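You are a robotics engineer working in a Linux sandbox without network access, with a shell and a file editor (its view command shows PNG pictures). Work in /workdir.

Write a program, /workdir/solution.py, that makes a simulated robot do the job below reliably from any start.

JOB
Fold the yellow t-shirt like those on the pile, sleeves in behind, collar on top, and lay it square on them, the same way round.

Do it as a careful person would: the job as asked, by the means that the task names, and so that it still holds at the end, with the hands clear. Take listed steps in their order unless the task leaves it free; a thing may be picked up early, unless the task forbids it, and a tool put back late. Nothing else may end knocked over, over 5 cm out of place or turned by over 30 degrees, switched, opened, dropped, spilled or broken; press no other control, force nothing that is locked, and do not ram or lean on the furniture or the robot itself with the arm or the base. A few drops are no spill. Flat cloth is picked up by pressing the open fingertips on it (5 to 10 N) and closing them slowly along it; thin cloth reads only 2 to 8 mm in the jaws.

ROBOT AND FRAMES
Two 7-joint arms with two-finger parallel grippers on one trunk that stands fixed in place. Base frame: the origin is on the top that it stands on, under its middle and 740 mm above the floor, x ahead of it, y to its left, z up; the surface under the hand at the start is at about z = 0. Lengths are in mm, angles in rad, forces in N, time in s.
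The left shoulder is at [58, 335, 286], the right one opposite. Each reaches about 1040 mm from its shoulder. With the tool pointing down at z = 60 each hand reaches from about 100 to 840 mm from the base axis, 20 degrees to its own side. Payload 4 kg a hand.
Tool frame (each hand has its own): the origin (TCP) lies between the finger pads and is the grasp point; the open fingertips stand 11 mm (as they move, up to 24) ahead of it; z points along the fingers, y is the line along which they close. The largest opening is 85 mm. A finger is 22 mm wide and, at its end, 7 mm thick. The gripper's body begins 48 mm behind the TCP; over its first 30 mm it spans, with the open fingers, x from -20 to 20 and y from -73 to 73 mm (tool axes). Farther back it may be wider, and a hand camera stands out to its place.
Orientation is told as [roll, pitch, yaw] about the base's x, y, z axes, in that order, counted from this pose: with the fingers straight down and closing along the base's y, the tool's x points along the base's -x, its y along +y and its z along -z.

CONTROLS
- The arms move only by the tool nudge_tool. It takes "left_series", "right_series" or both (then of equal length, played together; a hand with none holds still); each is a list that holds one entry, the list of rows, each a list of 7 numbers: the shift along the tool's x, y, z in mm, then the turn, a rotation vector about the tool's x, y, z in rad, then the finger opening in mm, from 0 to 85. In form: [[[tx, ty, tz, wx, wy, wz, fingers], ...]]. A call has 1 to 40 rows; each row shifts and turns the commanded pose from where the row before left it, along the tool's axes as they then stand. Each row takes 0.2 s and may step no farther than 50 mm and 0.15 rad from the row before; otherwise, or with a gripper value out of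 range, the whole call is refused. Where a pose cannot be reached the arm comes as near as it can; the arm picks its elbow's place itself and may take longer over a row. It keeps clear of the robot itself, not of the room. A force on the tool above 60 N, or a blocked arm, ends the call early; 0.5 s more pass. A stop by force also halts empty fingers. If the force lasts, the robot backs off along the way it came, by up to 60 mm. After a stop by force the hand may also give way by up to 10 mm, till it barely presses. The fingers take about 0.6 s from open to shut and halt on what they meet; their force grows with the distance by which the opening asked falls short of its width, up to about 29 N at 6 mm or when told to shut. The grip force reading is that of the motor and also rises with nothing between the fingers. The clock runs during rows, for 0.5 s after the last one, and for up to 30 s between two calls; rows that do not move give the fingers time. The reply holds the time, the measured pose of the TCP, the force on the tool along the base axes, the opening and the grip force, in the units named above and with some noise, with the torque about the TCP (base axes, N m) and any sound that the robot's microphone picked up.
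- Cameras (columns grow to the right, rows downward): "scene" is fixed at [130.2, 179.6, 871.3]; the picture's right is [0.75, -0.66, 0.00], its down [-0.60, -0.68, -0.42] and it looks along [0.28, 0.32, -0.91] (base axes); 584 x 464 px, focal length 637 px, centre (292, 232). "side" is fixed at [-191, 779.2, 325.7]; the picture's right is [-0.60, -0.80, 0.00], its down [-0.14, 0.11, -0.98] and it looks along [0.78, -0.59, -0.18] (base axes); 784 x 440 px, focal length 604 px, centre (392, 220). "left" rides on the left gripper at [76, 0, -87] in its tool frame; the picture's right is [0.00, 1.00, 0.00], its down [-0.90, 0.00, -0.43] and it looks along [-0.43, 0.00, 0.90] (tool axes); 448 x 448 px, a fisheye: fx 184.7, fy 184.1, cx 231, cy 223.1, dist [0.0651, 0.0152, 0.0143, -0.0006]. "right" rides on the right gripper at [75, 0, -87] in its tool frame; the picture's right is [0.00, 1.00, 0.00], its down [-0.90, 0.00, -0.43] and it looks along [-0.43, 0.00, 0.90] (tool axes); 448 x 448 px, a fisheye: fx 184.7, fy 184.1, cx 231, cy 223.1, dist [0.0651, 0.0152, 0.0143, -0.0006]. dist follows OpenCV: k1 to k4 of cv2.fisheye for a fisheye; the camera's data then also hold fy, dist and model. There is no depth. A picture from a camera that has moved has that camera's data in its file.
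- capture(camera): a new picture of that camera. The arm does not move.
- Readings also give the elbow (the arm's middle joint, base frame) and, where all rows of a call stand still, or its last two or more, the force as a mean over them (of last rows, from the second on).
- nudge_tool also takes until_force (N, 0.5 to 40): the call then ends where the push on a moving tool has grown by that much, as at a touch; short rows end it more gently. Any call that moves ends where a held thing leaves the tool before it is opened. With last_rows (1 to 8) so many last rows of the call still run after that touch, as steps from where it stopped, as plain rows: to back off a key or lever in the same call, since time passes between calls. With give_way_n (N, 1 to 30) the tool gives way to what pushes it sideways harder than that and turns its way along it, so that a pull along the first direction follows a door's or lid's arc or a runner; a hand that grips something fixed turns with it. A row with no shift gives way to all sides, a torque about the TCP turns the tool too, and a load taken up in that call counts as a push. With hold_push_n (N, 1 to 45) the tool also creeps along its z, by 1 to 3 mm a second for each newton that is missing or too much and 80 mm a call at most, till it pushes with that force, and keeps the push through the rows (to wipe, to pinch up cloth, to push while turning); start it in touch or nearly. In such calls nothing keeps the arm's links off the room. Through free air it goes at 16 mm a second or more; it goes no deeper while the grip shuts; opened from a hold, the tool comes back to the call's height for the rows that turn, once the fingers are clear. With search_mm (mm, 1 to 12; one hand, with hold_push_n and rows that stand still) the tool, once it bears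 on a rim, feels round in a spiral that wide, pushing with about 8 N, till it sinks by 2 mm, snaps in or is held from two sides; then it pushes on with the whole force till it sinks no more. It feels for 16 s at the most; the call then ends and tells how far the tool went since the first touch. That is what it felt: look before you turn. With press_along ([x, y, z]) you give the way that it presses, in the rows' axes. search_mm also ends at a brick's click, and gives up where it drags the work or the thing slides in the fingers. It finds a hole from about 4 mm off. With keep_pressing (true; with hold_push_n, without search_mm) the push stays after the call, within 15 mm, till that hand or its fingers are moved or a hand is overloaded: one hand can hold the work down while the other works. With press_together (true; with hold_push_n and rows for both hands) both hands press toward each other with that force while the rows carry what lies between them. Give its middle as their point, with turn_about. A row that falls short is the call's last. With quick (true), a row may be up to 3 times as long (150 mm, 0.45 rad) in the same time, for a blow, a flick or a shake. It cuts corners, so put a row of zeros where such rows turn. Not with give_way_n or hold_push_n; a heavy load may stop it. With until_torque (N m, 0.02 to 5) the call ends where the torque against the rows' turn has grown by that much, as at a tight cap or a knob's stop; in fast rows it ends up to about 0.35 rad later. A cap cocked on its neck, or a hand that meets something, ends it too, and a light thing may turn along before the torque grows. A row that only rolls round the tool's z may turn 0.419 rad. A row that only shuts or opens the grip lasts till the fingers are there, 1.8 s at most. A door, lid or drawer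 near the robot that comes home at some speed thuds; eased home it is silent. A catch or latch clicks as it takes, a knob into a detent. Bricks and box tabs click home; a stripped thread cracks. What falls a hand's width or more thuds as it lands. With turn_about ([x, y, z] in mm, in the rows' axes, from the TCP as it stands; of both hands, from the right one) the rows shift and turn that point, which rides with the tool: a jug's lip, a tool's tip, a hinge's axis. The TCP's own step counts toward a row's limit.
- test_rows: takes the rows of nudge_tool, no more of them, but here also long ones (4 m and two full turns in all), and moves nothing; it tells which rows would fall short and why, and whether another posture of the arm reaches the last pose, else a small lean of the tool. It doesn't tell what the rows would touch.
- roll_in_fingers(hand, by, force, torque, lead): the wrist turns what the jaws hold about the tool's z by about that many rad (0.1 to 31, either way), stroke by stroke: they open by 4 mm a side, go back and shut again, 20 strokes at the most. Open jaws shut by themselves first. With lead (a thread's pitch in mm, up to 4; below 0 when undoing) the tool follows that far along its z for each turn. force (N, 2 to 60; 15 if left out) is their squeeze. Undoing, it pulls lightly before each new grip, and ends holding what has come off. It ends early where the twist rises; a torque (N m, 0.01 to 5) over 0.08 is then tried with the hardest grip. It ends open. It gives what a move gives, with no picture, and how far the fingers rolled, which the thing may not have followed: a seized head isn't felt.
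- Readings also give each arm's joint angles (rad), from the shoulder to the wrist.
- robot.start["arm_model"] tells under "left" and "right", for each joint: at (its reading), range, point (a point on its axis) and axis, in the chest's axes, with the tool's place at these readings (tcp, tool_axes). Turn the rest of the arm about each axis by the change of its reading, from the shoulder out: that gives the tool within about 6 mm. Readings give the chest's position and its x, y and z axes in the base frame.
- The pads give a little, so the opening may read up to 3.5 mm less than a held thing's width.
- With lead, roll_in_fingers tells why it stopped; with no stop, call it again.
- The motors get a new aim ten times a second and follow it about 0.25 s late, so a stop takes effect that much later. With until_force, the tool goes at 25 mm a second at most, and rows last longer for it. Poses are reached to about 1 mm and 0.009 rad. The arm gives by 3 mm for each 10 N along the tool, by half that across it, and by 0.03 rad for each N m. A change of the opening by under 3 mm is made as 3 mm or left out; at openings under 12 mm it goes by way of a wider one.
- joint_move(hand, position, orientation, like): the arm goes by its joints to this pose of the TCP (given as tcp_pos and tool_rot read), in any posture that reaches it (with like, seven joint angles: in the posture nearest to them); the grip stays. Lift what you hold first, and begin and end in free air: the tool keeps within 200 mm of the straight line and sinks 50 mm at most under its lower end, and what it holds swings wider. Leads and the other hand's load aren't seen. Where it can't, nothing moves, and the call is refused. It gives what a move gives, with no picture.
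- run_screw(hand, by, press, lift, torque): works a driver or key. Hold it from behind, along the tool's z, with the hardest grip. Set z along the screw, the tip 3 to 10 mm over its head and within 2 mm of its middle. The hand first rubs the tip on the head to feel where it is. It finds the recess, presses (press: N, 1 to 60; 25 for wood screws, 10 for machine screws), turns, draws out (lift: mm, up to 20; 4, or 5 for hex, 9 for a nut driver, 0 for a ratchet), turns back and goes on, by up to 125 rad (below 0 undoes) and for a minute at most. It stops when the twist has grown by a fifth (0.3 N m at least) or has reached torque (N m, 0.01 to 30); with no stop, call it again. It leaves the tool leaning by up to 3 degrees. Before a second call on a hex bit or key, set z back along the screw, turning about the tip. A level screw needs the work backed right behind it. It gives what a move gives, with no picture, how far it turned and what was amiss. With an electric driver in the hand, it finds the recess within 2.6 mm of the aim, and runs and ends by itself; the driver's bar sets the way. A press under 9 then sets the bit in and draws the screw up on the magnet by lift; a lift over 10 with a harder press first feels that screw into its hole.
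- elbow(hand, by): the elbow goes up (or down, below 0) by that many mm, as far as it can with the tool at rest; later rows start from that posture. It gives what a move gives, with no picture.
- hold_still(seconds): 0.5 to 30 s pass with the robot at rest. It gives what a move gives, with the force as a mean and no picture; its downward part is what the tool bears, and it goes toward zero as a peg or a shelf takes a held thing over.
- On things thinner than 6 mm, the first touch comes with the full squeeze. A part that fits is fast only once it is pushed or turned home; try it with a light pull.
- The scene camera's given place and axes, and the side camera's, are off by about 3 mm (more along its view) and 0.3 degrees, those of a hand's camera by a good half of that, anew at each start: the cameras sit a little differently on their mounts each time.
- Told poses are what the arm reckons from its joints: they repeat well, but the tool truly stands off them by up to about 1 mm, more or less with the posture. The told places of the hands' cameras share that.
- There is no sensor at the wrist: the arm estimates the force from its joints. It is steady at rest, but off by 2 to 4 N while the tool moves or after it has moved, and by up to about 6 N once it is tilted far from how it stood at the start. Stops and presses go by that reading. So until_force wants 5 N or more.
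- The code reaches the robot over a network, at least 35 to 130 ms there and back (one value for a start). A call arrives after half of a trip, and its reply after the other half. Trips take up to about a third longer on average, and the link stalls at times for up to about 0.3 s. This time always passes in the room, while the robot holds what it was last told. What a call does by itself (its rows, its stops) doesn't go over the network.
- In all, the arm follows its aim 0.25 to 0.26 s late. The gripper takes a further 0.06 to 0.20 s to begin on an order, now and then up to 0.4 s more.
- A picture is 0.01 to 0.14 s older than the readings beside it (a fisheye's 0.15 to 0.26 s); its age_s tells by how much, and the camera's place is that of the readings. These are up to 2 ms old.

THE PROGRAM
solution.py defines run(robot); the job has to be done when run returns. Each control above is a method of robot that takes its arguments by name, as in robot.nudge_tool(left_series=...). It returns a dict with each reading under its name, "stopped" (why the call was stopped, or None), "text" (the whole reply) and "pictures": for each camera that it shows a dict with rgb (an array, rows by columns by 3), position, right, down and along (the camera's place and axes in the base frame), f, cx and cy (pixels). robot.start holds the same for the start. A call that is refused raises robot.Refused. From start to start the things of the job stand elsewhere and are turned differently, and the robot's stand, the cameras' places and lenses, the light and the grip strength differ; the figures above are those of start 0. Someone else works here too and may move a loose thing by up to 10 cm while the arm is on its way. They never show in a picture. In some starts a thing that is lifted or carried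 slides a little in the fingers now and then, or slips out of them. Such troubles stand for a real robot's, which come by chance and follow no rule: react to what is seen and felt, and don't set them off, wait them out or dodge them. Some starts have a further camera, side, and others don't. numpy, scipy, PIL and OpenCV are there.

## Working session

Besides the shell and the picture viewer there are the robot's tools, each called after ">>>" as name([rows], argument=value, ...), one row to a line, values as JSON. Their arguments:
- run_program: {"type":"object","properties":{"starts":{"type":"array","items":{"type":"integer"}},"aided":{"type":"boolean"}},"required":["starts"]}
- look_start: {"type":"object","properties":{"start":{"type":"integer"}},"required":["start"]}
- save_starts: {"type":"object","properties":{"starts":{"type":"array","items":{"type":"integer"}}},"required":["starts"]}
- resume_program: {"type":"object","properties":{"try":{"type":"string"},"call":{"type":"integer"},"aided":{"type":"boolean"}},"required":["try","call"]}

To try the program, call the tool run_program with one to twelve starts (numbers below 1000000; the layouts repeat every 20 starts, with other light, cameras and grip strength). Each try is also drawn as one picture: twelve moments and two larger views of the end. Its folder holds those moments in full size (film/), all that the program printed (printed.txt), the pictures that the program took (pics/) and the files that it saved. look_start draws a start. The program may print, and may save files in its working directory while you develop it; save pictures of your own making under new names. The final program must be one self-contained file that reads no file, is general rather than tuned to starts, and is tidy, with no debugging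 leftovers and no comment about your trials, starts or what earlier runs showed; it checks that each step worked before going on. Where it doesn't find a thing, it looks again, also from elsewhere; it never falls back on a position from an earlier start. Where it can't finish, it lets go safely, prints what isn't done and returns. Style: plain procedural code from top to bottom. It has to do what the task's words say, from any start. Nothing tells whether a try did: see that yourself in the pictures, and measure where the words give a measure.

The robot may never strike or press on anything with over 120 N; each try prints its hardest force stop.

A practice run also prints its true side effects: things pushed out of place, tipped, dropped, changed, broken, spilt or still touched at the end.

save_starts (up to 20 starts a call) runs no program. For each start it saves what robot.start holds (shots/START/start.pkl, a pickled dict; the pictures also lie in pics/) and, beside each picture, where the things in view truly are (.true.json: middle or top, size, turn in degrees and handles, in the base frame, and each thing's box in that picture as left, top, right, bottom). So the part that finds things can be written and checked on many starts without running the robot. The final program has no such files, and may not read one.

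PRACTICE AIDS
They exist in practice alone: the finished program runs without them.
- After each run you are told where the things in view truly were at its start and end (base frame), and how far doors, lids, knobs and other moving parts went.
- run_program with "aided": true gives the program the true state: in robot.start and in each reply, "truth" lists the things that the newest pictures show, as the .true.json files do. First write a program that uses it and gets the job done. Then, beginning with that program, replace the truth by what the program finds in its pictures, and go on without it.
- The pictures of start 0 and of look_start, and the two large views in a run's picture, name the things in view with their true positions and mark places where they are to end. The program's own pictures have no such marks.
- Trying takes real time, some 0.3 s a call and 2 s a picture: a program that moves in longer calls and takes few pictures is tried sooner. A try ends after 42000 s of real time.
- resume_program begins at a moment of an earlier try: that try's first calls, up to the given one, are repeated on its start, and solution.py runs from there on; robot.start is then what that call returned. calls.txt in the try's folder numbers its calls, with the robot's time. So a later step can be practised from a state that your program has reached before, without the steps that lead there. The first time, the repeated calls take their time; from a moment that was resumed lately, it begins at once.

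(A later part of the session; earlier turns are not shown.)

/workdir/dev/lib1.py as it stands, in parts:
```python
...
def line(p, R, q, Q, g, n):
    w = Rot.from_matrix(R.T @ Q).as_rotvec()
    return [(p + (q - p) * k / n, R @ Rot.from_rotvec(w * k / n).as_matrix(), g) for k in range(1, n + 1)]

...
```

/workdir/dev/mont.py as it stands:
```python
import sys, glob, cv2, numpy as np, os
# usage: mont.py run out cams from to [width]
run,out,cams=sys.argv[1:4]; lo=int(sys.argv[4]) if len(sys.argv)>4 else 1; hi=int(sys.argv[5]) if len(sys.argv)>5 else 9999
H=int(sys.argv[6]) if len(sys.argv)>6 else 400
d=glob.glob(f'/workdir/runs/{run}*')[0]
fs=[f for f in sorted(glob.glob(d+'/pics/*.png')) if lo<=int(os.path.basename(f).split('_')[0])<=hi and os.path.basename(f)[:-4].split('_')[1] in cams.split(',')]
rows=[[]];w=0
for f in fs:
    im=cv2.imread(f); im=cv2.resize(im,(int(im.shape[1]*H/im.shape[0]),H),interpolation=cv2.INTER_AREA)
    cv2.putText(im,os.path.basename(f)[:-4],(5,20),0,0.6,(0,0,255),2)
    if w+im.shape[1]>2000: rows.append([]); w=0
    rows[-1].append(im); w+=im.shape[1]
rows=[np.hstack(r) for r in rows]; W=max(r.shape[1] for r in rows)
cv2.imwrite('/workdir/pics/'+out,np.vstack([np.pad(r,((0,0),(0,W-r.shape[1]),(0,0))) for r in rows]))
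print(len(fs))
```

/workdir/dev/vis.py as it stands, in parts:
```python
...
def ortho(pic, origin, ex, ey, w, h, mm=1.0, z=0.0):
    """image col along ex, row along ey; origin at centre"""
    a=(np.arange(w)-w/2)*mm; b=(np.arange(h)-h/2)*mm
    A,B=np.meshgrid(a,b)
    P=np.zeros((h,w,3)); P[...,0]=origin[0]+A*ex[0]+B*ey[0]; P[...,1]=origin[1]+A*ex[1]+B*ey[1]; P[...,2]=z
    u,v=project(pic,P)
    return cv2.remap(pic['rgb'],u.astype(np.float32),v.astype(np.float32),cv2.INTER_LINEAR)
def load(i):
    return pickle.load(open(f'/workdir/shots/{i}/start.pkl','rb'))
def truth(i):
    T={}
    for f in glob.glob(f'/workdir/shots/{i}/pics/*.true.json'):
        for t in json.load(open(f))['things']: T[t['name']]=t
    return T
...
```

>>> run_program(starts=[13,6,12], aided=true)

```text
start 13: the program ran to its end; ended at 17 s after 15 calls; force stops 0; side effects: none; picture: runs/004_start13/film.png
truly, at the start (base frame, mm): yellow t-shirt middle [457.0, -274.0, 2.0], its own corners (two of the hem, then the upper outer ends) [[682.0, -251.0, 2.0], [501.0, -52.0, 4.0], [252.0, -178.0, 3.0], [533.0, -487.0, 3.0]], the middle of its top edge [338.0, -382.0, 2.0], 100% lying open; folded blue t-shirt middle [250.0, 57.0, 30.0], turned 132.0 degrees; folded green t-shirt middle [244.0, 51.0, 10.0], turned 130.0 degrees
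truly, at the end (base frame, mm): yellow t-shirt middle [462.0, -340.0, 4.0], its own corners (two of the hem, then the upper outer ends) [[660.0, -262.0, 2.0], [425.0, -133.0, 3.0], [289.0, -255.0, 1.0], [582.0, -527.0, 2.0]], the middle of its top edge [374.0, -457.0, 2.0], 94% lying open; folded blue t-shirt middle [250.0, 57.0, 30.0], turned 132.0 degrees; folded green t-shirt middle [244.0, 51.0, 10.0], turned 130.0 degrees
0, 2.0]}
[8.8] press stop=None
    left tip=[542.5, -11.6, 273.0] rot=[0.002, 0.002, 0.0] F=[-0.1, -0.1, 0.2] w=85.1 gf=0.1 q=[0.57, 0.73, -0.12, 0.83, 0.08, 1.59, 2.49]
    right tip=[448.5, -281.7, -10.7] rot=[-0.002, -0.007, -2.403] F=[0.0, 0.6, 1.7] w=85.1 gf=1.0 q=[-0.07, 0.71, -0.27, 2.03, 0.41, 0.45, 0.22]
     {'centre': [457.0, -274.0, 2.0], 'corners': [[501.0, -52.0, 5.0], [252.0, -178.0, 3.0], [533.0, -487.0, 3.0], [682.0, -251.0, 2.0]], 'top_z': 9.0, 'own_corners': [[682.0, -251.0, 2.0], [501.0, -52.0, 5.0], [252.0, -178.0, 3.0], [533.0, -487.0, 3.0]], 'lies_open': 1.0, 'neck': [338.0, -382.0, 2.0]}
[11.1] slide real 36.4s stop=None
    left tip=[542.5, -11.7, 273.2] rot=[0.002, 0.002, 0.0] F=[-0.1, 0.0, 0.1] w=85.1 gf=0.1 q=[0.57, 0.73, -0.12, 0.83, 0.08, 1.59, 2.49]
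    right tip=[489.1, -326.0, -11.4] rot=[-0.004, -0.003, -2.403] F=[-1.2, 2.0, 6.4] w=85.7 gf=1.9 q=[-0.2, 0.76, -0.3, 1.9, 0.41, 0.54, 0.36]
     {'centre': [495.0, -316.0, 2.0], 'corners': [[718.0, -288.0, 2.0], [529.0, -96.0, 5.0], [293.0, -220.0, 3.0], [573.0, -526.0, 1.0]], 'top_z': 9.0, 'own_corners': [[718.0, -288.0, 2.0], [529.0, -96.0, 5.0], [293.0, -220.0, 3.0], [573.0, -526.0, 1.0]], 'lies_open': 1.0, 'neck': [377.0, -424.0, 2.0]}
[14.1] turn real 32.0s stop=None
    left tip=[542.5, -11.6, 273.1] rot=[0.002, 0.002, 0.0] F=[0.0, -0.1, 0.0] w=85.1 gf=0.0 q=[0.57, 0.73, -0.12, 0.83, 0.08, 1.59, 2.49]
    right tip=[453.6, -359.4, -11.2] rot=[0.003, 0.0, -1.913] F=[1.9, 1.8, 3.5] w=85.7 gf=1.4 q=[-0.36, 0.74, -0.4, 2.03, 0.61, 0.49, 0.73]
     {'centre': [462.0, -341.0, 4.0], 'corners': [[660.0, -261.0, 2.0], [424.0, -133.0, 4.0], [330.0, -435.0, 2.0], [594.0, -524.0, 3.0]], 'top_z': 33.0, 'own_corners': [[660.0, -261.0, 2.0], [424.0, -133.0, 4.0], [291.0, -255.0, 1.0], [582.0, -527.0, 3.0]], 'lies_open': 0.94, 'neck': [374.0, -456.0, 2.0]}
[16.3] up real 13.5s stop=None
    left tip=[542.5, -11.6, 272.9] rot=[0.002, 0.002, 0.0] F=[-0.2, -0.2, 0.1] w=85.1 gf=0.0 q=[0.57, 0.73, -0.12, 0.83, 0.08, 1.59, 2.49]
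    right tip=[453.0, -359.5, 236.9] rot=[0.002, -0.007, -1.912] F=[0.9, -0.9, -1.5] w=85.1 gf=0.0 q=[-0.6, 0.33, -0.7, 1.7, 0.23, 1.19, 1.07]
     {'centre': [462.0, -340.0, 4.0], 'corners': [[660.0, -262.0, 2.0], [425.0, -133.0, 3.0], [330.0, -435.0, 2.0], [594.0, -524.0, 3.0]], 'top_z': 33.0, 'own_corners': [[660.0, -262.0, 2.0], [425.0, -133.0, 3.0], [289.0, -255.0, 1.0], [582.0, -527.0, 2.0]], 'lies_open': 0.94, 'neck': [374.0, -457.0, 2.0]}
wall 1798736898.78138

start 6: the program ran to its end; ended at 33 s after 33 calls; force stops 0; side effects: none; picture: runs/004_start6/film.png
truly, at the start (base frame, mm): yellow t-shirt middle [471.0, -297.0, 2.0], its own corners (two of the hem, then the upper outer ends) [[693.0, -252.0, 2.0], [493.0, -72.0, 4.0], [257.0, -222.0, 3.0], [567.0, -502.0, 3.0]], the middle of its top edge [363.0, -417.0, 2.0], 100% lying open; folded blue t-shirt middle [242.0, -6.0, 30.0], turned 112.0 degrees; folded green t-shirt middle [233.0, -9.0, 10.0], turned 110.0 degrees
truly, at the end (base frame, mm): yellow t-shirt middle [468.0, -295.0, 5.0], its own corners (two of the hem, then the upper outer ends) [[302.0, -175.0, 2.0], [431.0, -117.0, 14.0], [477.0, -390.0, 10.0], [381.0, -413.0, 1.0]], the middle of its top edge [553.0, -423.0, 2.0], 75% lying open; folded blue t-shirt middle [242.0, -6.0, 30.0], turned 112.0 degrees; folded green t-shirt middle [233.0, -9.0, 10.0], turned 110.0 degrees
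6.0], 'corners': [[368.0, -143.0, 121.0], [287.0, -185.0, 2.0], [393.0, -445.0, 9.0], [528.0, -452.0, 103.0]], 'top_z': 140.0, 'own_corners': [[296.0, -180.0, 2.0], [352.0, -152.0, 93.0], [464.0, -400.0, 18.0], [381.0, -413.0, 1.0]], 'lies_open': 0.36, 'neck': [522.0, -442.0, 56.0]}
[27.2] lay real 34.6s stop=None
    left tip=[467.5, -113.8, 27.3] rot=[0.742, 0.004, 2.019] F=[-1.4, 0.9, -0.3] w=3.6 gf=12.1 q=[0.54, 1.32, 0.09, 0.62, -0.68, 1.68, 0.72]
    right tip=[589.5, -388.6, 34.1] rot=[-0.714, -0.003, -1.124] F=[-0.9, 0.7, 0.0] w=3.6 gf=7.5 q=[0.09, 1.44, 0.34, 0.31, -0.01, 2.05, 2.08]
    !! right hand out of reach, approached as far as the arm can: row 7 (row 7: joint 6 at its end (1 is at the shoulder); short by 13.0 mm and 0.017 rad)
     {'centre': [466.0, -297.0, 9.0], 'corners': [[467.0, -98.0, 35.0], [293.0, -180.0, 2.0], [382.0, -441.0, 7.0], [603.0, -395.0, 3.0]], 'top_z': 43.0, 'own_corners': [[302.0, -175.0, 2.0], [427.0, -118.0, 14.0], [476.0, -390.0, 9.0], [381.0, -413.0, 1.0]], 'lies_open': 0.7, 'neck': [553.0, -423.0, 2.0]}
[29.3] release real 17.8s stop=None
    left tip=[486.1, -104.5, 50.1] rot=[0.74, 0.003, 2.021] F=[-2.0, 0.8, -0.5] w=19.6 gf=0.0 q=[0.51, 1.34, 0.09, 0.51, -0.67, 1.77, 0.68]
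    right tip=[598.4, -384.6, 46.4] rot=[-0.69, -0.016, -1.107] F=[-0.1, 0.1, 0.1] w=19.6 gf=0.2 q=[0.08, 1.42, 0.16, 0.29, 0.16, 2.05, 2.05]
    !! right hand out of reach, approached as far as the arm can: row 3 (row 3: joint 6 at its end (1 is at the shoulder); short by 13.0 mm and 0.035 rad)
     {'centre': [468.0, -295.0, 5.0], 'corners': [[480.0, -91.0, 5.0], [293.0, -180.0, 2.0], [382.0, -441.0, 7.0], [605.0, -396.0, 12.0]], 'top_z': 38.0, 'own_corners': [[302.0, -175.0, 2.0], [431.0, -117.0, 14.0], [477.0, -390.0, 10.0], [381.0, -413.0, 1.0]], 'lies_open': 0.75, 'neck': [553.0, -423.0, 2.0]}
[32.7] away real 6.0s stop=None
    left tip=[351.0, -170.3, 200.0] rot=[0.002, 0.002, 2.016] F=[-1.2, 0.9, -1.5] w=85.2 gf=0.1 q=[1.23, 0.72, 0.38, 1.11, -0.26, 1.36, 0.25]
    right tip=[464.1, -449.2, 196.4] rot=[0.005, 0.002, -1.112] F=[-0.3, -0.4, -1.5] w=85.2 gf=0.1 q=[-0.29, 0.35, 0.01, 1.72, -0.01, 1.07, 2.33]
     {'centre': [468.0, -295.0, 5.0], 'corners': [[480.0, -91.0, 5.0], [293.0, -180.0, 2.0], [382.0, -441.0, 7.0], [605.0, -396.0, 12.0]], 'top_z': 38.0, 'own_corners': [[302.0, -175.0, 2.0], [431.0, -117.0, 14.0], [477.0, -390.0, 10.0], [381.0, -413.0, 1.0]], 'lies_open': 0.75, 'neck': [553.0, -423.0, 2.0]}
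wall 1798737134.5095844

start 12: the program ran to its end; ended at 27 s after 33 calls; force stops 0; side effects: none; picture: runs/004_start12/film.png
truly, at the start (base frame, mm): yellow t-shirt middle [405.0, 433.0, 2.0], its own corners (two of the hem, then the upper outer ends) [[412.0, 659.0, 2.0], [191.0, 505.0, 4.0], [283.0, 241.0, 3.0], [627.0, 480.0, 3.0]], the middle of its top edge [497.0, 300.0, 2.0], 100% lying open; folded blue t-shirt middle [180.0, 107.0, 30.0], turned -166.0 degrees; folded green t-shirt middle [185.0, 101.0, 10.0], turned -169.0 degrees
truly, at the end (base frame, mm): yellow t-shirt middle [454.0, 274.0, 6.0], its own corners (two of the hem, then the upper outer ends) [[456.0, 477.0, 2.0], [569.0, 414.0, 14.0], [385.0, 207.0, 9.0], [295.0, 270.0, 1.0]], the middle of its top edge [404.0, 126.0, 2.0], 74% lying open; folded blue t-shirt middle [180.0, 107.0, 30.0], turned -166.0 degrees; folded green t-shirt middle [185.0, 101.0, 10.0], turned -169.0 degrees
45.2] rot=[-0.676, 0.002, -2.023] F=[1.1, 1.6, -0.2] w=3.6 gf=17.4 q=[0.08, 1.3, 0.17, 0.57, 0.14, 1.89, -1.1]
    right tip=[440.8, 131.6, 47.8] rot=[-0.682, 0.005, -2.005] F=[-0.1, 0.6, -0.3] w=3.2 gf=10.9 q=[0.61, 1.21, 0.12, 0.78, -0.67, 1.59, 0.73]
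    !! left hand out of reach, approached as far as the arm can: row 7 (row 7: joint 6 at its end (1 is at the shoulder); short by 12.0 mm and 0.017 rad)
    !! the right forearm leant on something, up to 34 N
    !! stops so far: 1
    !! stopped in row 7 (right hand): the arm was blocked; the commanded pose is now the measured one
     {'centre': [450.0, 276.0, 13.0], 'corners': [[447.0, 482.0, 2.0], [283.0, 251.0, 12.0], [431.0, 99.0, 20.0], [591.0, 406.0, 54.0]], 'top_z': 58.0, 'own_corners': [[456.0, 477.0, 2.0], [564.0, 418.0, 24.0], [384.0, 208.0, 8.0], [295.0, 270.0, 1.0]], 'lies_open': 0.65, 'neck': [404.0, 126.0, 2.0]}
[24.5] release real 15.4s stop=stopped in row 3 (right hand): the arm was blocked; the commanded pose is now the measured one
    left tip=[582.4, 393.0, 51.1] rot=[-0.674, 0.002, -2.021] F=[0.6, 2.0, 1.2] w=20.4 gf=0.0 q=[0.08, 1.31, 0.17, 0.53, 0.13, 1.92, -1.1]
    right tip=[439.0, 133.1, 51.0] rot=[-0.691, 0.008, -2.0] F=[-0.1, -1.9, -1.7] w=20.4 gf=0.1 q=[0.61, 1.21, 0.11, 0.77, -0.67, 1.6, 0.73]
    !! the right forearm leant on something, up to 22 N
    !! stops so far: 2
    !! stopped in row 3 (right hand): the arm was blocked; the commanded pose is now the measured one
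     {'centre': [453.0, 275.0, 7.0], 'corners': [[447.0, 482.0, 2.0], [283.0, 251.0, 12.0], [433.0, 98.0, 12.0], [615.0, 393.0, 12.0]], 'top_z': 47.0, 'own_corners': [[456.0, 477.0, 2.0], [568.0, 415.0, 13.0], [385.0, 207.0, 10.0], [295.0, 270.0, 1.0]], 'lies_open': 0.72, 'neck': [404.0, 126.0, 2.0]}
[26.9] away real 12.9s stop=None
    left tip=[447.5, 458.2, 201.5] rot=[0.004, 0.003, -2.021] F=[2.4, 0.1, -0.7] w=85.2 gf=0.1 q=[-0.26, 0.31, 0.08, 1.76, -0.03, 1.07, -0.77]
    right tip=[303.8, 197.8, 201.7] rot=[-0.002, 0.002, -1.999] F=[0.1, -1.3, -0.2] w=85.2 gf=0.0 q=[1.32, 0.72, 0.39, 1.1, -0.26, 1.37, 0.18]
    !! the right forearm leant on something, up to 4 N
    !! stops so far: 2
     {'centre': [454.0, 274.0, 6.0], 'corners': [[447.0, 482.0, 2.0], [283.0, 251.0, 12.0], [437.0, 96.0, 12.0], [616.0, 393.0, 11.0]], 'top_z': 37.0, 'own_corners': [[456.0, 477.0, 2.0], [569.0, 414.0, 14.0], [385.0, 207.0, 9.0], [295.0, 270.0, 1.0]], 'lies_open': 0.74, 'neck': [404.0, 126.0, 2.0]}
wall 1798737144.15508
```

```bash
cd /workdir; grep -h wall runs/004*/printed.txt; python3 dev/mont.py 004_start13 a.png right,side,scene 1 99 360;  python3 dev/mont.py 004_start6 b.png left,right,side,scene 1 99 280; python3 dev/mont.py 004_start12 c.png left,right,side,scene 1 99 280; grep -h '^\[' runs/004_start6/printed.txt
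```

```text
wall 1798736778.5522354
wall 1798737144.15508
wall 1798736778.5534866
wall 1798736898.78138
wall 1798736778.5211306
wall 1798737134.5095844
9
24
24
[0.0] start stop=None
[6.6] above real 4.8s stop=None
[7.8] down real 5.0s stop=None
[15.4] pinch real 131.2s stop=None
[17.3] lift real 32.2s stop=None
[19.2] hang real 21.3s stop=None
[24.6] lay real 72.9s stop=None
[27.2] lay real 34.6s stop=None
[29.3] release real 17.8s stop=None
[32.7] away real 6.0s stop=None
```

View /workdir/pics/a.png

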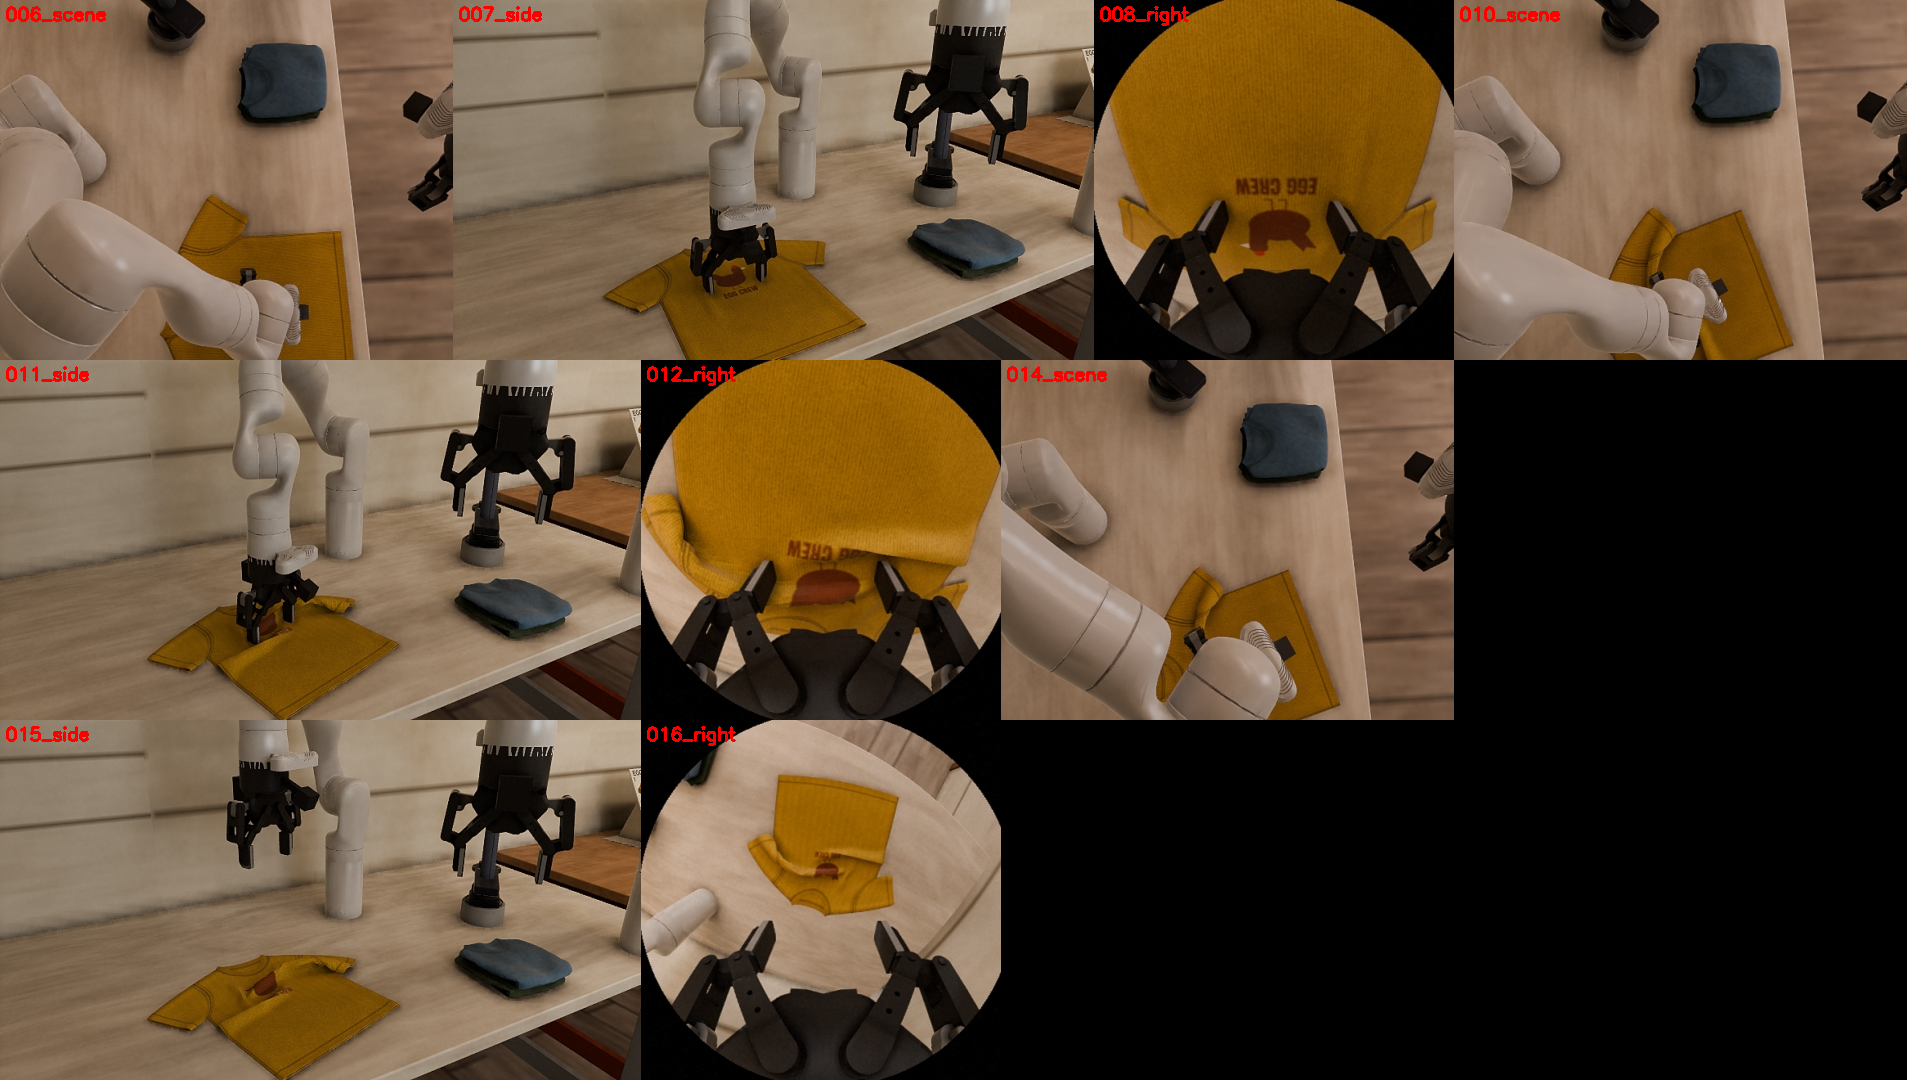

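View /workdir/pics/b.png

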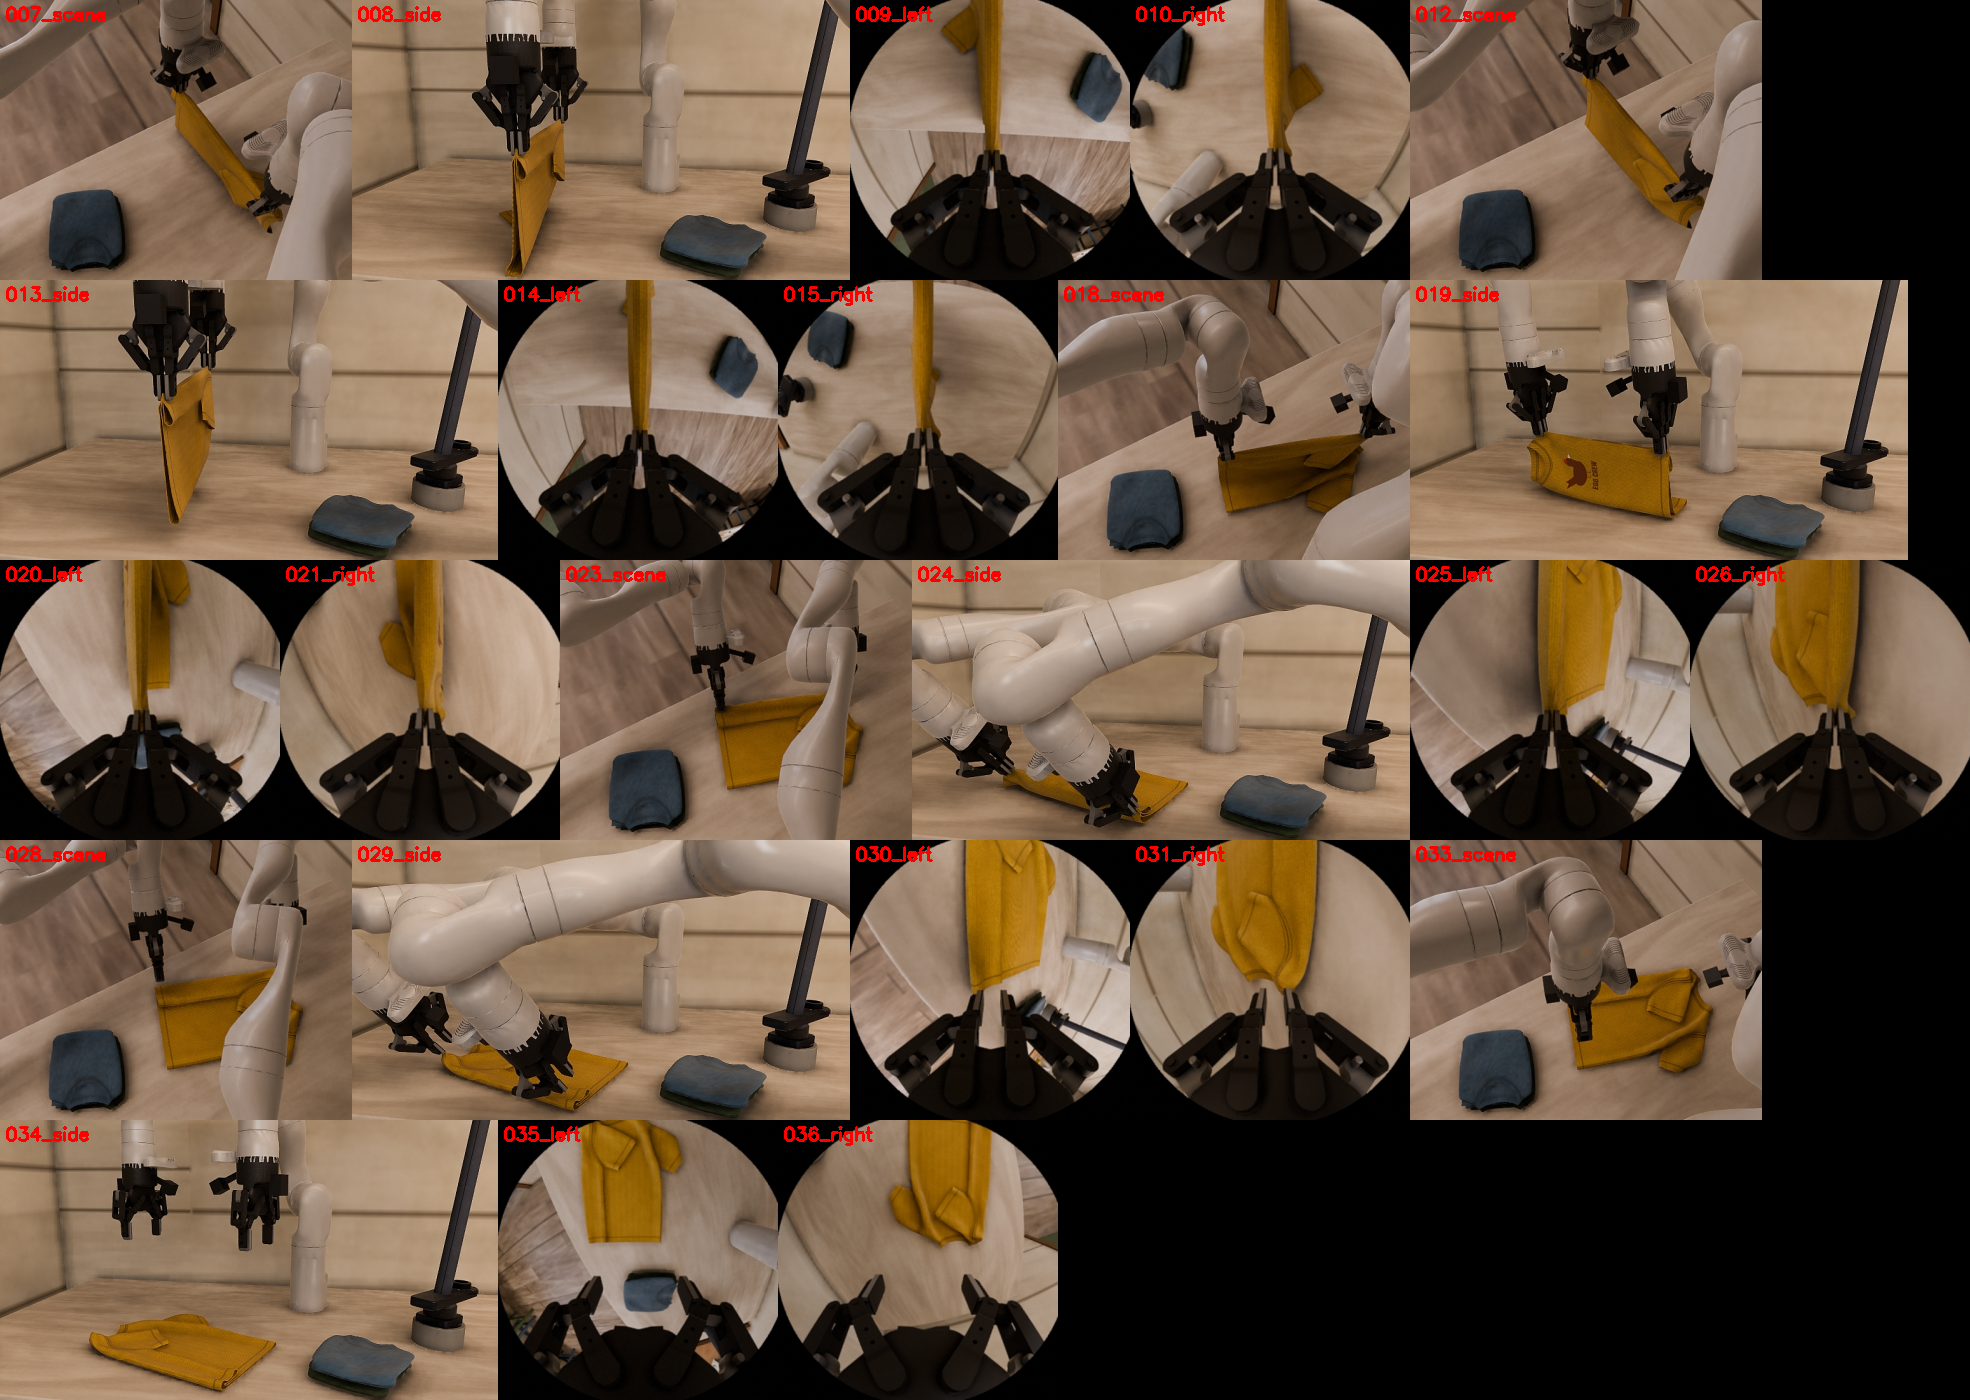

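View /workdir/pics/c.png

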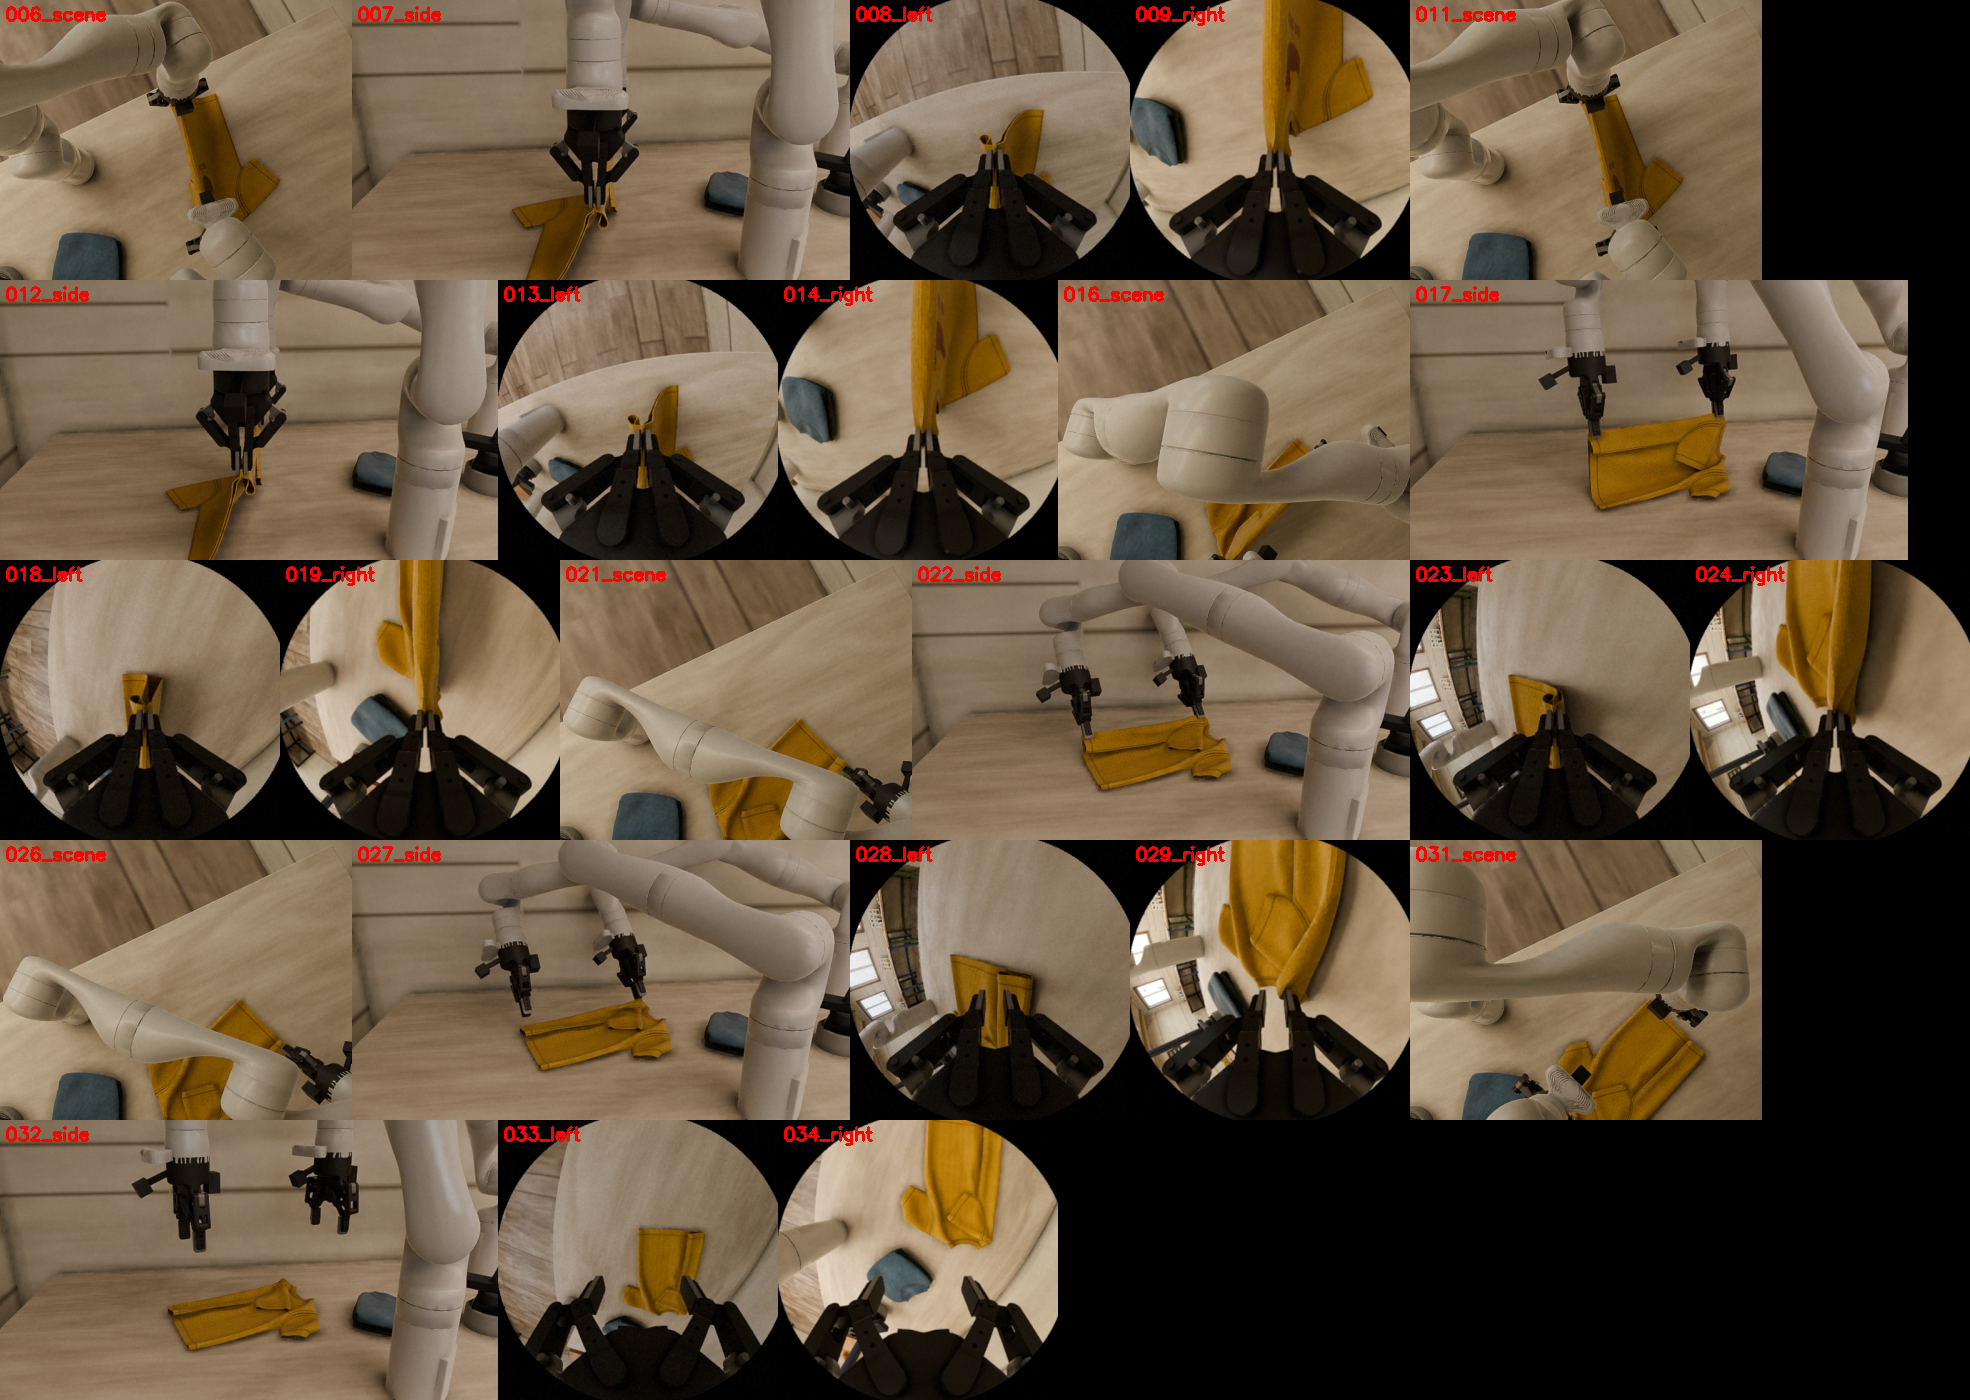

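```bash
cd /workdir; for s in 6 12; do grep -v "'centre'" runs/004_start$s/printed.txt | sed -n '2,32p' | cut -c1-220; done
```

```text
[0.0] start stop=None
    left tip=[538.6, -72.2, 287.2] rot=[0.0, 0.0, 0.0] F=[0.0, 0.0, 0.0] w=85.2 gf=0.1 q=[0.71, 0.85, 0.06, 0.54, -0.05, 1.75, 2.46]
    right tip=[346.1, -523.4, 217.1] rot=[0.0, 0.0, 0.0] F=[0.0, 0.0, 0.0] w=85.2 gf=0.1 q=[-0.13, 0.17, 0.55, 1.92, -0.1, 1.08, -2.42]
[6.6] above real 4.8s stop=None
    left tip=[522.2, -119.1, 118.9] rot=[0.003, 0.001, 0.838] F=[1.1, 0.0, -1.4] w=36.4 gf=0.2 q=[0.84, 0.95, 0.2, 0.88, -0.16, 1.33, 1.62]
    right tip=[319.9, -343.3, 120.9] rot=[-0.002, 0.004, -2.302] F=[0.6, -0.6, -0.5] w=35.6 gf=0.0 q=[-0.16, 0.16, -0.11, 2.31, 0.02, 0.67, 0.87]
[7.8] down real 5.0s stop=None
    left tip=[521.8, -120.3, 5.9] rot=[0.002, 0.002, 0.836] F=[1.0, -0.2, -0.8] w=36.4 gf=0.1 q=[0.85, 1.07, 0.19, 1.0, -0.19, 1.09, 1.64]
    right tip=[320.0, -343.9, 6.6] rot=[0.0, -0.004, -2.305] F=[0.0, -0.6, 0.5] w=35.6 gf=0.0 q=[-0.08, 0.52, -0.03, 2.46, 0.12, 0.17, 0.77]
[15.4] pinch real 131.2s stop=None
    left tip=[523.3, -121.7, 2.6] rot=[-0.012, -0.002, 0.836] F=[0.7, 0.3, 7.0] w=3.6 gf=13.4 q=[0.85, 1.07, 0.19, 1.02, -0.19, 1.06, 1.64]
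    right tip=[321.7, -343.2, 2.2] rot=[0.005, 0.0, -2.304] F=[-0.5, -0.6, 6.8] w=3.6 gf=7.8 q=[-0.07, 0.54, -0.02, 2.46, 0.12, 0.14, 0.77]
[17.3] lift real 32.2s stop=None
    left tip=[543.8, -138.3, 193.2] rot=[0.011, 0.004, 0.843] F=[-0.7, -0.8, -0.8] w=3.6 gf=13.1 q=[0.8, 1.04, 0.17, 0.44, -0.15, 1.68, 1.57]
    right tip=[342.0, -363.4, 196.7] rot=[-0.006, -0.002, -2.304] F=[0.6, 0.0, -3.1] w=3.6 gf=7.7 q=[-0.25, 0.06, -0.13, 2.1, 0.01, 0.98, 0.95]
[19.2] hang real 21.3s stop=None
    left tip=[543.6, -139.1, 245.2] rot=[0.002, 0.003, 0.843] F=[-0.4, -0.4, -0.9] w=3.6 gf=12.9 q=[0.77, 1.14, 0.2, 0.04, -0.2, 1.97, 1.53]
    right tip=[342.5, -362.8, 270.4] rot=[0.002, -0.004, -2.304] F=[-0.2, 0.2, -3.2] w=3.6 gf=7.5 q=[-0.24, -0.03, -0.12, 1.93, 0.0, 1.24, 0.96]
    !! left hand out of reach, approached as far as the arm can: row 3 (row 3: joint 4 at its end (1 is at the shoulder); short by 25.0 mm and 0.0 rad)
[24.6] lay real 72.9s stop=None
    left tip=[369.7, -160.2, 129.3] rot=[0.196, -0.002, 2.017] F=[-1.6, -0.9, 0.1] w=3.6 gf=12.8 q=[1.05, 0.81, 0.32, 1.18, -0.44, 1.27, 0.45]
    right tip=[500.0, -432.6, 129.6] rot=[-0.199, 0.004, -1.123] F=[-0.7, 0.1, -0.4] w=3.6 gf=7.5 q=[-0.16, 0.62, -0.02, 1.54, 0.13, 1.16, 2.1]
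[27.2] lay real 34.6s stop=None
    left tip=[467.5, -113.8, 27.3] rot=[0.742, 0.004, 2.019] F=[-1.4, 0.9, -0.3] w=3.6 gf=12.1 q=[0.54, 1.32, 0.09, 0.62, -0.68, 1.68, 0.72]
    right tip=[589.5, -388.6, 34.1] rot=[-0.714, -0.003, -1.124] F=[-0.9, 0.7, 0.0] w=3.6 gf=7.5 q=[0.09, 1.44, 0.34, 0.31, -0.01, 2.05, 2.08]
    !! right hand out of reach, approached as far as the arm can: row 7 (row 7: joint 6 at its end (1 is at the shoulder); short by 13.0 mm and 0.017 rad)
[29.3] release real 17.8s stop=None
    left tip=[486.1, -104.5, 50.1] rot=[0.74, 0.003, 2.021] F=[-2.0, 0.8, -0.5] w=19.6 gf=0.0 q=[0.51, 1.34, 0.09, 0.51, -0.67, 1.77, 0.68]
    right tip=[598.4, -384.6, 46.4] rot=[-0.69, -0.016, -1.107] F=[-0.1, 0.1, 0.1] w=19.6 gf=0.2 q=[0.08, 1.42, 0.16, 0.29, 0.16, 2.05, 2.05]
    !! right hand out of reach, approached as far as the arm can: row 3 (row 3: joint 6 at its end (1 is at the shoulder); short by 13.0 mm and 0.035 rad)
[32.7] away real 6.0s stop=None
[0.0] start stop=None
    left tip=[421.0, 625.4, 317.6] rot=[-0.002, 0.0, 0.0] F=[0.0, 0.0, 0.0] w=85.2 gf=0.0 q=[-0.45, 0.38, 0.37, 1.29, -0.13, 1.5, -2.34]
    right tip=[375.1, 15.2, 248.9] rot=[0.0, 0.0, 0.0] F=[0.0, 0.0, 0.0] w=85.2 gf=0.1 q=[0.82, 0.41, -0.01, 1.45, 0.0, 1.28, 2.31]
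[2.2] above real 1.7s stop=None
    left tip=[243.3, 523.0, 120.7] rot=[0.004, 0.002, -0.969] F=[2.3, 1.2, -0.5] w=35.5 gf=0.0 q=[-0.6, 0.17, 0.24, 2.31, -0.06, 0.67, -1.28]
    right tip=[415.3, 275.7, 120.2] rot=[0.0, -0.004, -0.965] F=[0.0, -1.3, 0.0] w=36.4 gf=0.1 q=[1.07, 1.18, 0.19, 0.38, -0.17, 1.6, 1.18]
[3.5] down real 4.0s stop=None
    left tip=[243.7, 523.6, 5.2] rot=[-0.001, 0.001, -0.961] F=[0.2, 0.0, -0.3] w=35.5 gf=0.0 q=[-0.74, 0.53, 0.1, 2.44, -0.26, 0.18, -1.1]
    right tip=[414.9, 275.9, 5.0] rot=[-0.004, 0.004, -0.963] F=[0.1, -0.6, 0.4] w=36.4 gf=0.0 q=[1.08, 1.25, 0.16, 0.59, -0.17, 1.32, 1.2]
[11.5] pinch real 147.5s stop=None
    left tip=[244.4, 524.2, 2.0] rot=[-0.002, -0.005, -0.963] F=[3.8, -0.1, 7.0] w=3.6 gf=17.1 q=[-0.76, 0.54, 0.08, 2.44, -0.26, 0.17, -1.09]
    right tip=[415.9, 278.5, 1.8] rot=[0.011, 0.007, -0.962] F=[-0.8, 0.6, 7.0] w=3.6 gf=12.4 q=[1.08, 1.24, 0.16, 0.61, -0.16, 1.28, 1.2]
[13.6] lift real 31.5s stop=None
    left tip=[261.9, 535.1, 141.8] rot=[0.0, 0.003, -0.963] F=[3.8, 1.9, -1.5] w=3.6 gf=17.0 q=[-0.52, 0.16, 0.32, 2.22, -0.07, 0.77, -1.3]
    right tip=[428.7, 283.4, 109.1] rot=[-0.007, -0.002, -0.969] F=[0.4, 0.7, -0.6] w=3.6 gf=12.6 q=[1.03, 1.34, 0.16, 0.02, -0.16, 1.78, 1.15]
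    !! right hand out of reach, approached as far as the arm can: row 5 (row 5: joint 4 at its end (1 is at the shoulder); short by 29.0 mm and 0.0 rad)
[15.7] hang real 25.0s stop=None
    left tip=[263.1, 535.3, 164.1] rot=[-0.002, 0.003, -0.963] F=[2.8, 1.1, -0.7] w=3.6 gf=17.0 q=[-0.51, 0.12, 0.32, 2.17, -0.04, 0.86, -1.33]
    right tip=[428.5, 283.2, 126.1] rot=[0.003, 0.002, -0.968] F=[-1.6, -0.6, 0.2] w=3.6 gf=12.1 q=[1.03, 1.32, 0.24, 0.03, -0.24, 1.79, 1.15]
    !! right hand out of reach, approached as far as the arm can: row 1 (row 1: joint 4 at its end (1 is at the shoulder); short by 10.0 mm and 0.0 rad)
[20.5] lay real 63.8s stop=None
    left tip=[499.6, 432.2, 128.9] rot=[-0.201, 0.0, -2.017] F=[0.8, 3.1, 0.2] w=3.6 gf=16.5 q=[-0.1, 0.61, 0.09, 1.54, 0.07, 1.15, -0.99]
    right tip=[369.5, 160.4, 129.3] rot=[-0.197, -0.004, -2.021] F=[-1.3, -0.2, -0.4] w=3.2 gf=12.0 q=[1.06, 0.81, 0.33, 1.18, -0.45, 1.28, 0.46]
[22.8] lay real 31.5s stop=stopped in row 7 (right hand): the arm was blocked; the commanded pose is now the measured one
    left tip=[578.7, 393.8, 45.2] rot=[-0.676, 0.002, -2.023] F=[1.1, 1.6, -0.2] w=3.6 gf=17.4 q=[0.08, 1.3, 0.17, 0.57, 0.14, 1.89, -1.1]
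    right tip=[440.8, 131.6, 47.8] rot=[-0.682, 0.005, -2.005] F=[-0.1, 0.6, -0.3] w=3.2 gf=10.9 q=[0.61, 1.21, 0.12, 0.78, -0.67, 1.59, 0.73]
    !! left hand out of reach, approached as far as the arm can: row 7 (row 7: joint 6 at its end (1 is at the shoulder); short by 12.0 mm and 0.017 rad)
    !! the right forearm leant on something, up to 34 N
    !! stops so far: 1
    !! stopped in row 7 (right hand): the arm was blocked; the commanded pose is now the measured one
[24.5] release real 15.4s stop=stopped in row 3 (right hand): the arm was blocked; the commanded pose is now the measured one
```

```bash
cd /workdir/dev; cat > maps2.py <<'E'
from vis import *
ims=[]
for i in range(20):
    s=load(i); T=truth(i); c=np.array(T['yellow t-shirt']['centre'][:2])
    sg=1 if c[1]>0 else -1
    a=np.array([0.7071,0.7071*sg]); b=np.array([0.7071,-0.7071*sg])
    # wall-side hand camera
    p=dict(s['pictures']['right']); q=dict(s['pictures']['left'])
    o=ortho(p,400*a+80*b,a,-b,400,380,3.2); o2=ortho(q,400*a+80*b,a,-b,400,380,3.2)
    B=(80-(np.arange(380)-190)*3.2)[:,None,None]*np.ones((1,400,3))
    out=np.where((B*sg>60*sg),o,o2)[:,:,::-1].copy()
    out=np.clip(out*(150/np.median(out[150:230,150:250])),0,255).astype(np.uint8)
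    for k in range(-500,601,100):
        y=int(190-(k-80)/3.2); cv2.line(out,(0,y),(400,y),(255,0,0),1) if k%200==0 else cv2.line(out,(0,y),(400,y),(255,200,0),1); cv2.putText(out,str(k),(360,y),0,0.4,(0,0,255),1)
    cv2.putText(out,str(i),(5,25),0,0.9,(0,0,255),2)
    ims.append(out)
cv2.imwrite('/workdir/pics/a.png',np.vstack([np.hstack(ims[r*5:r*5+5]) for r in range(4)]))
E
python3 maps2.py
```

```text
(no output)
```

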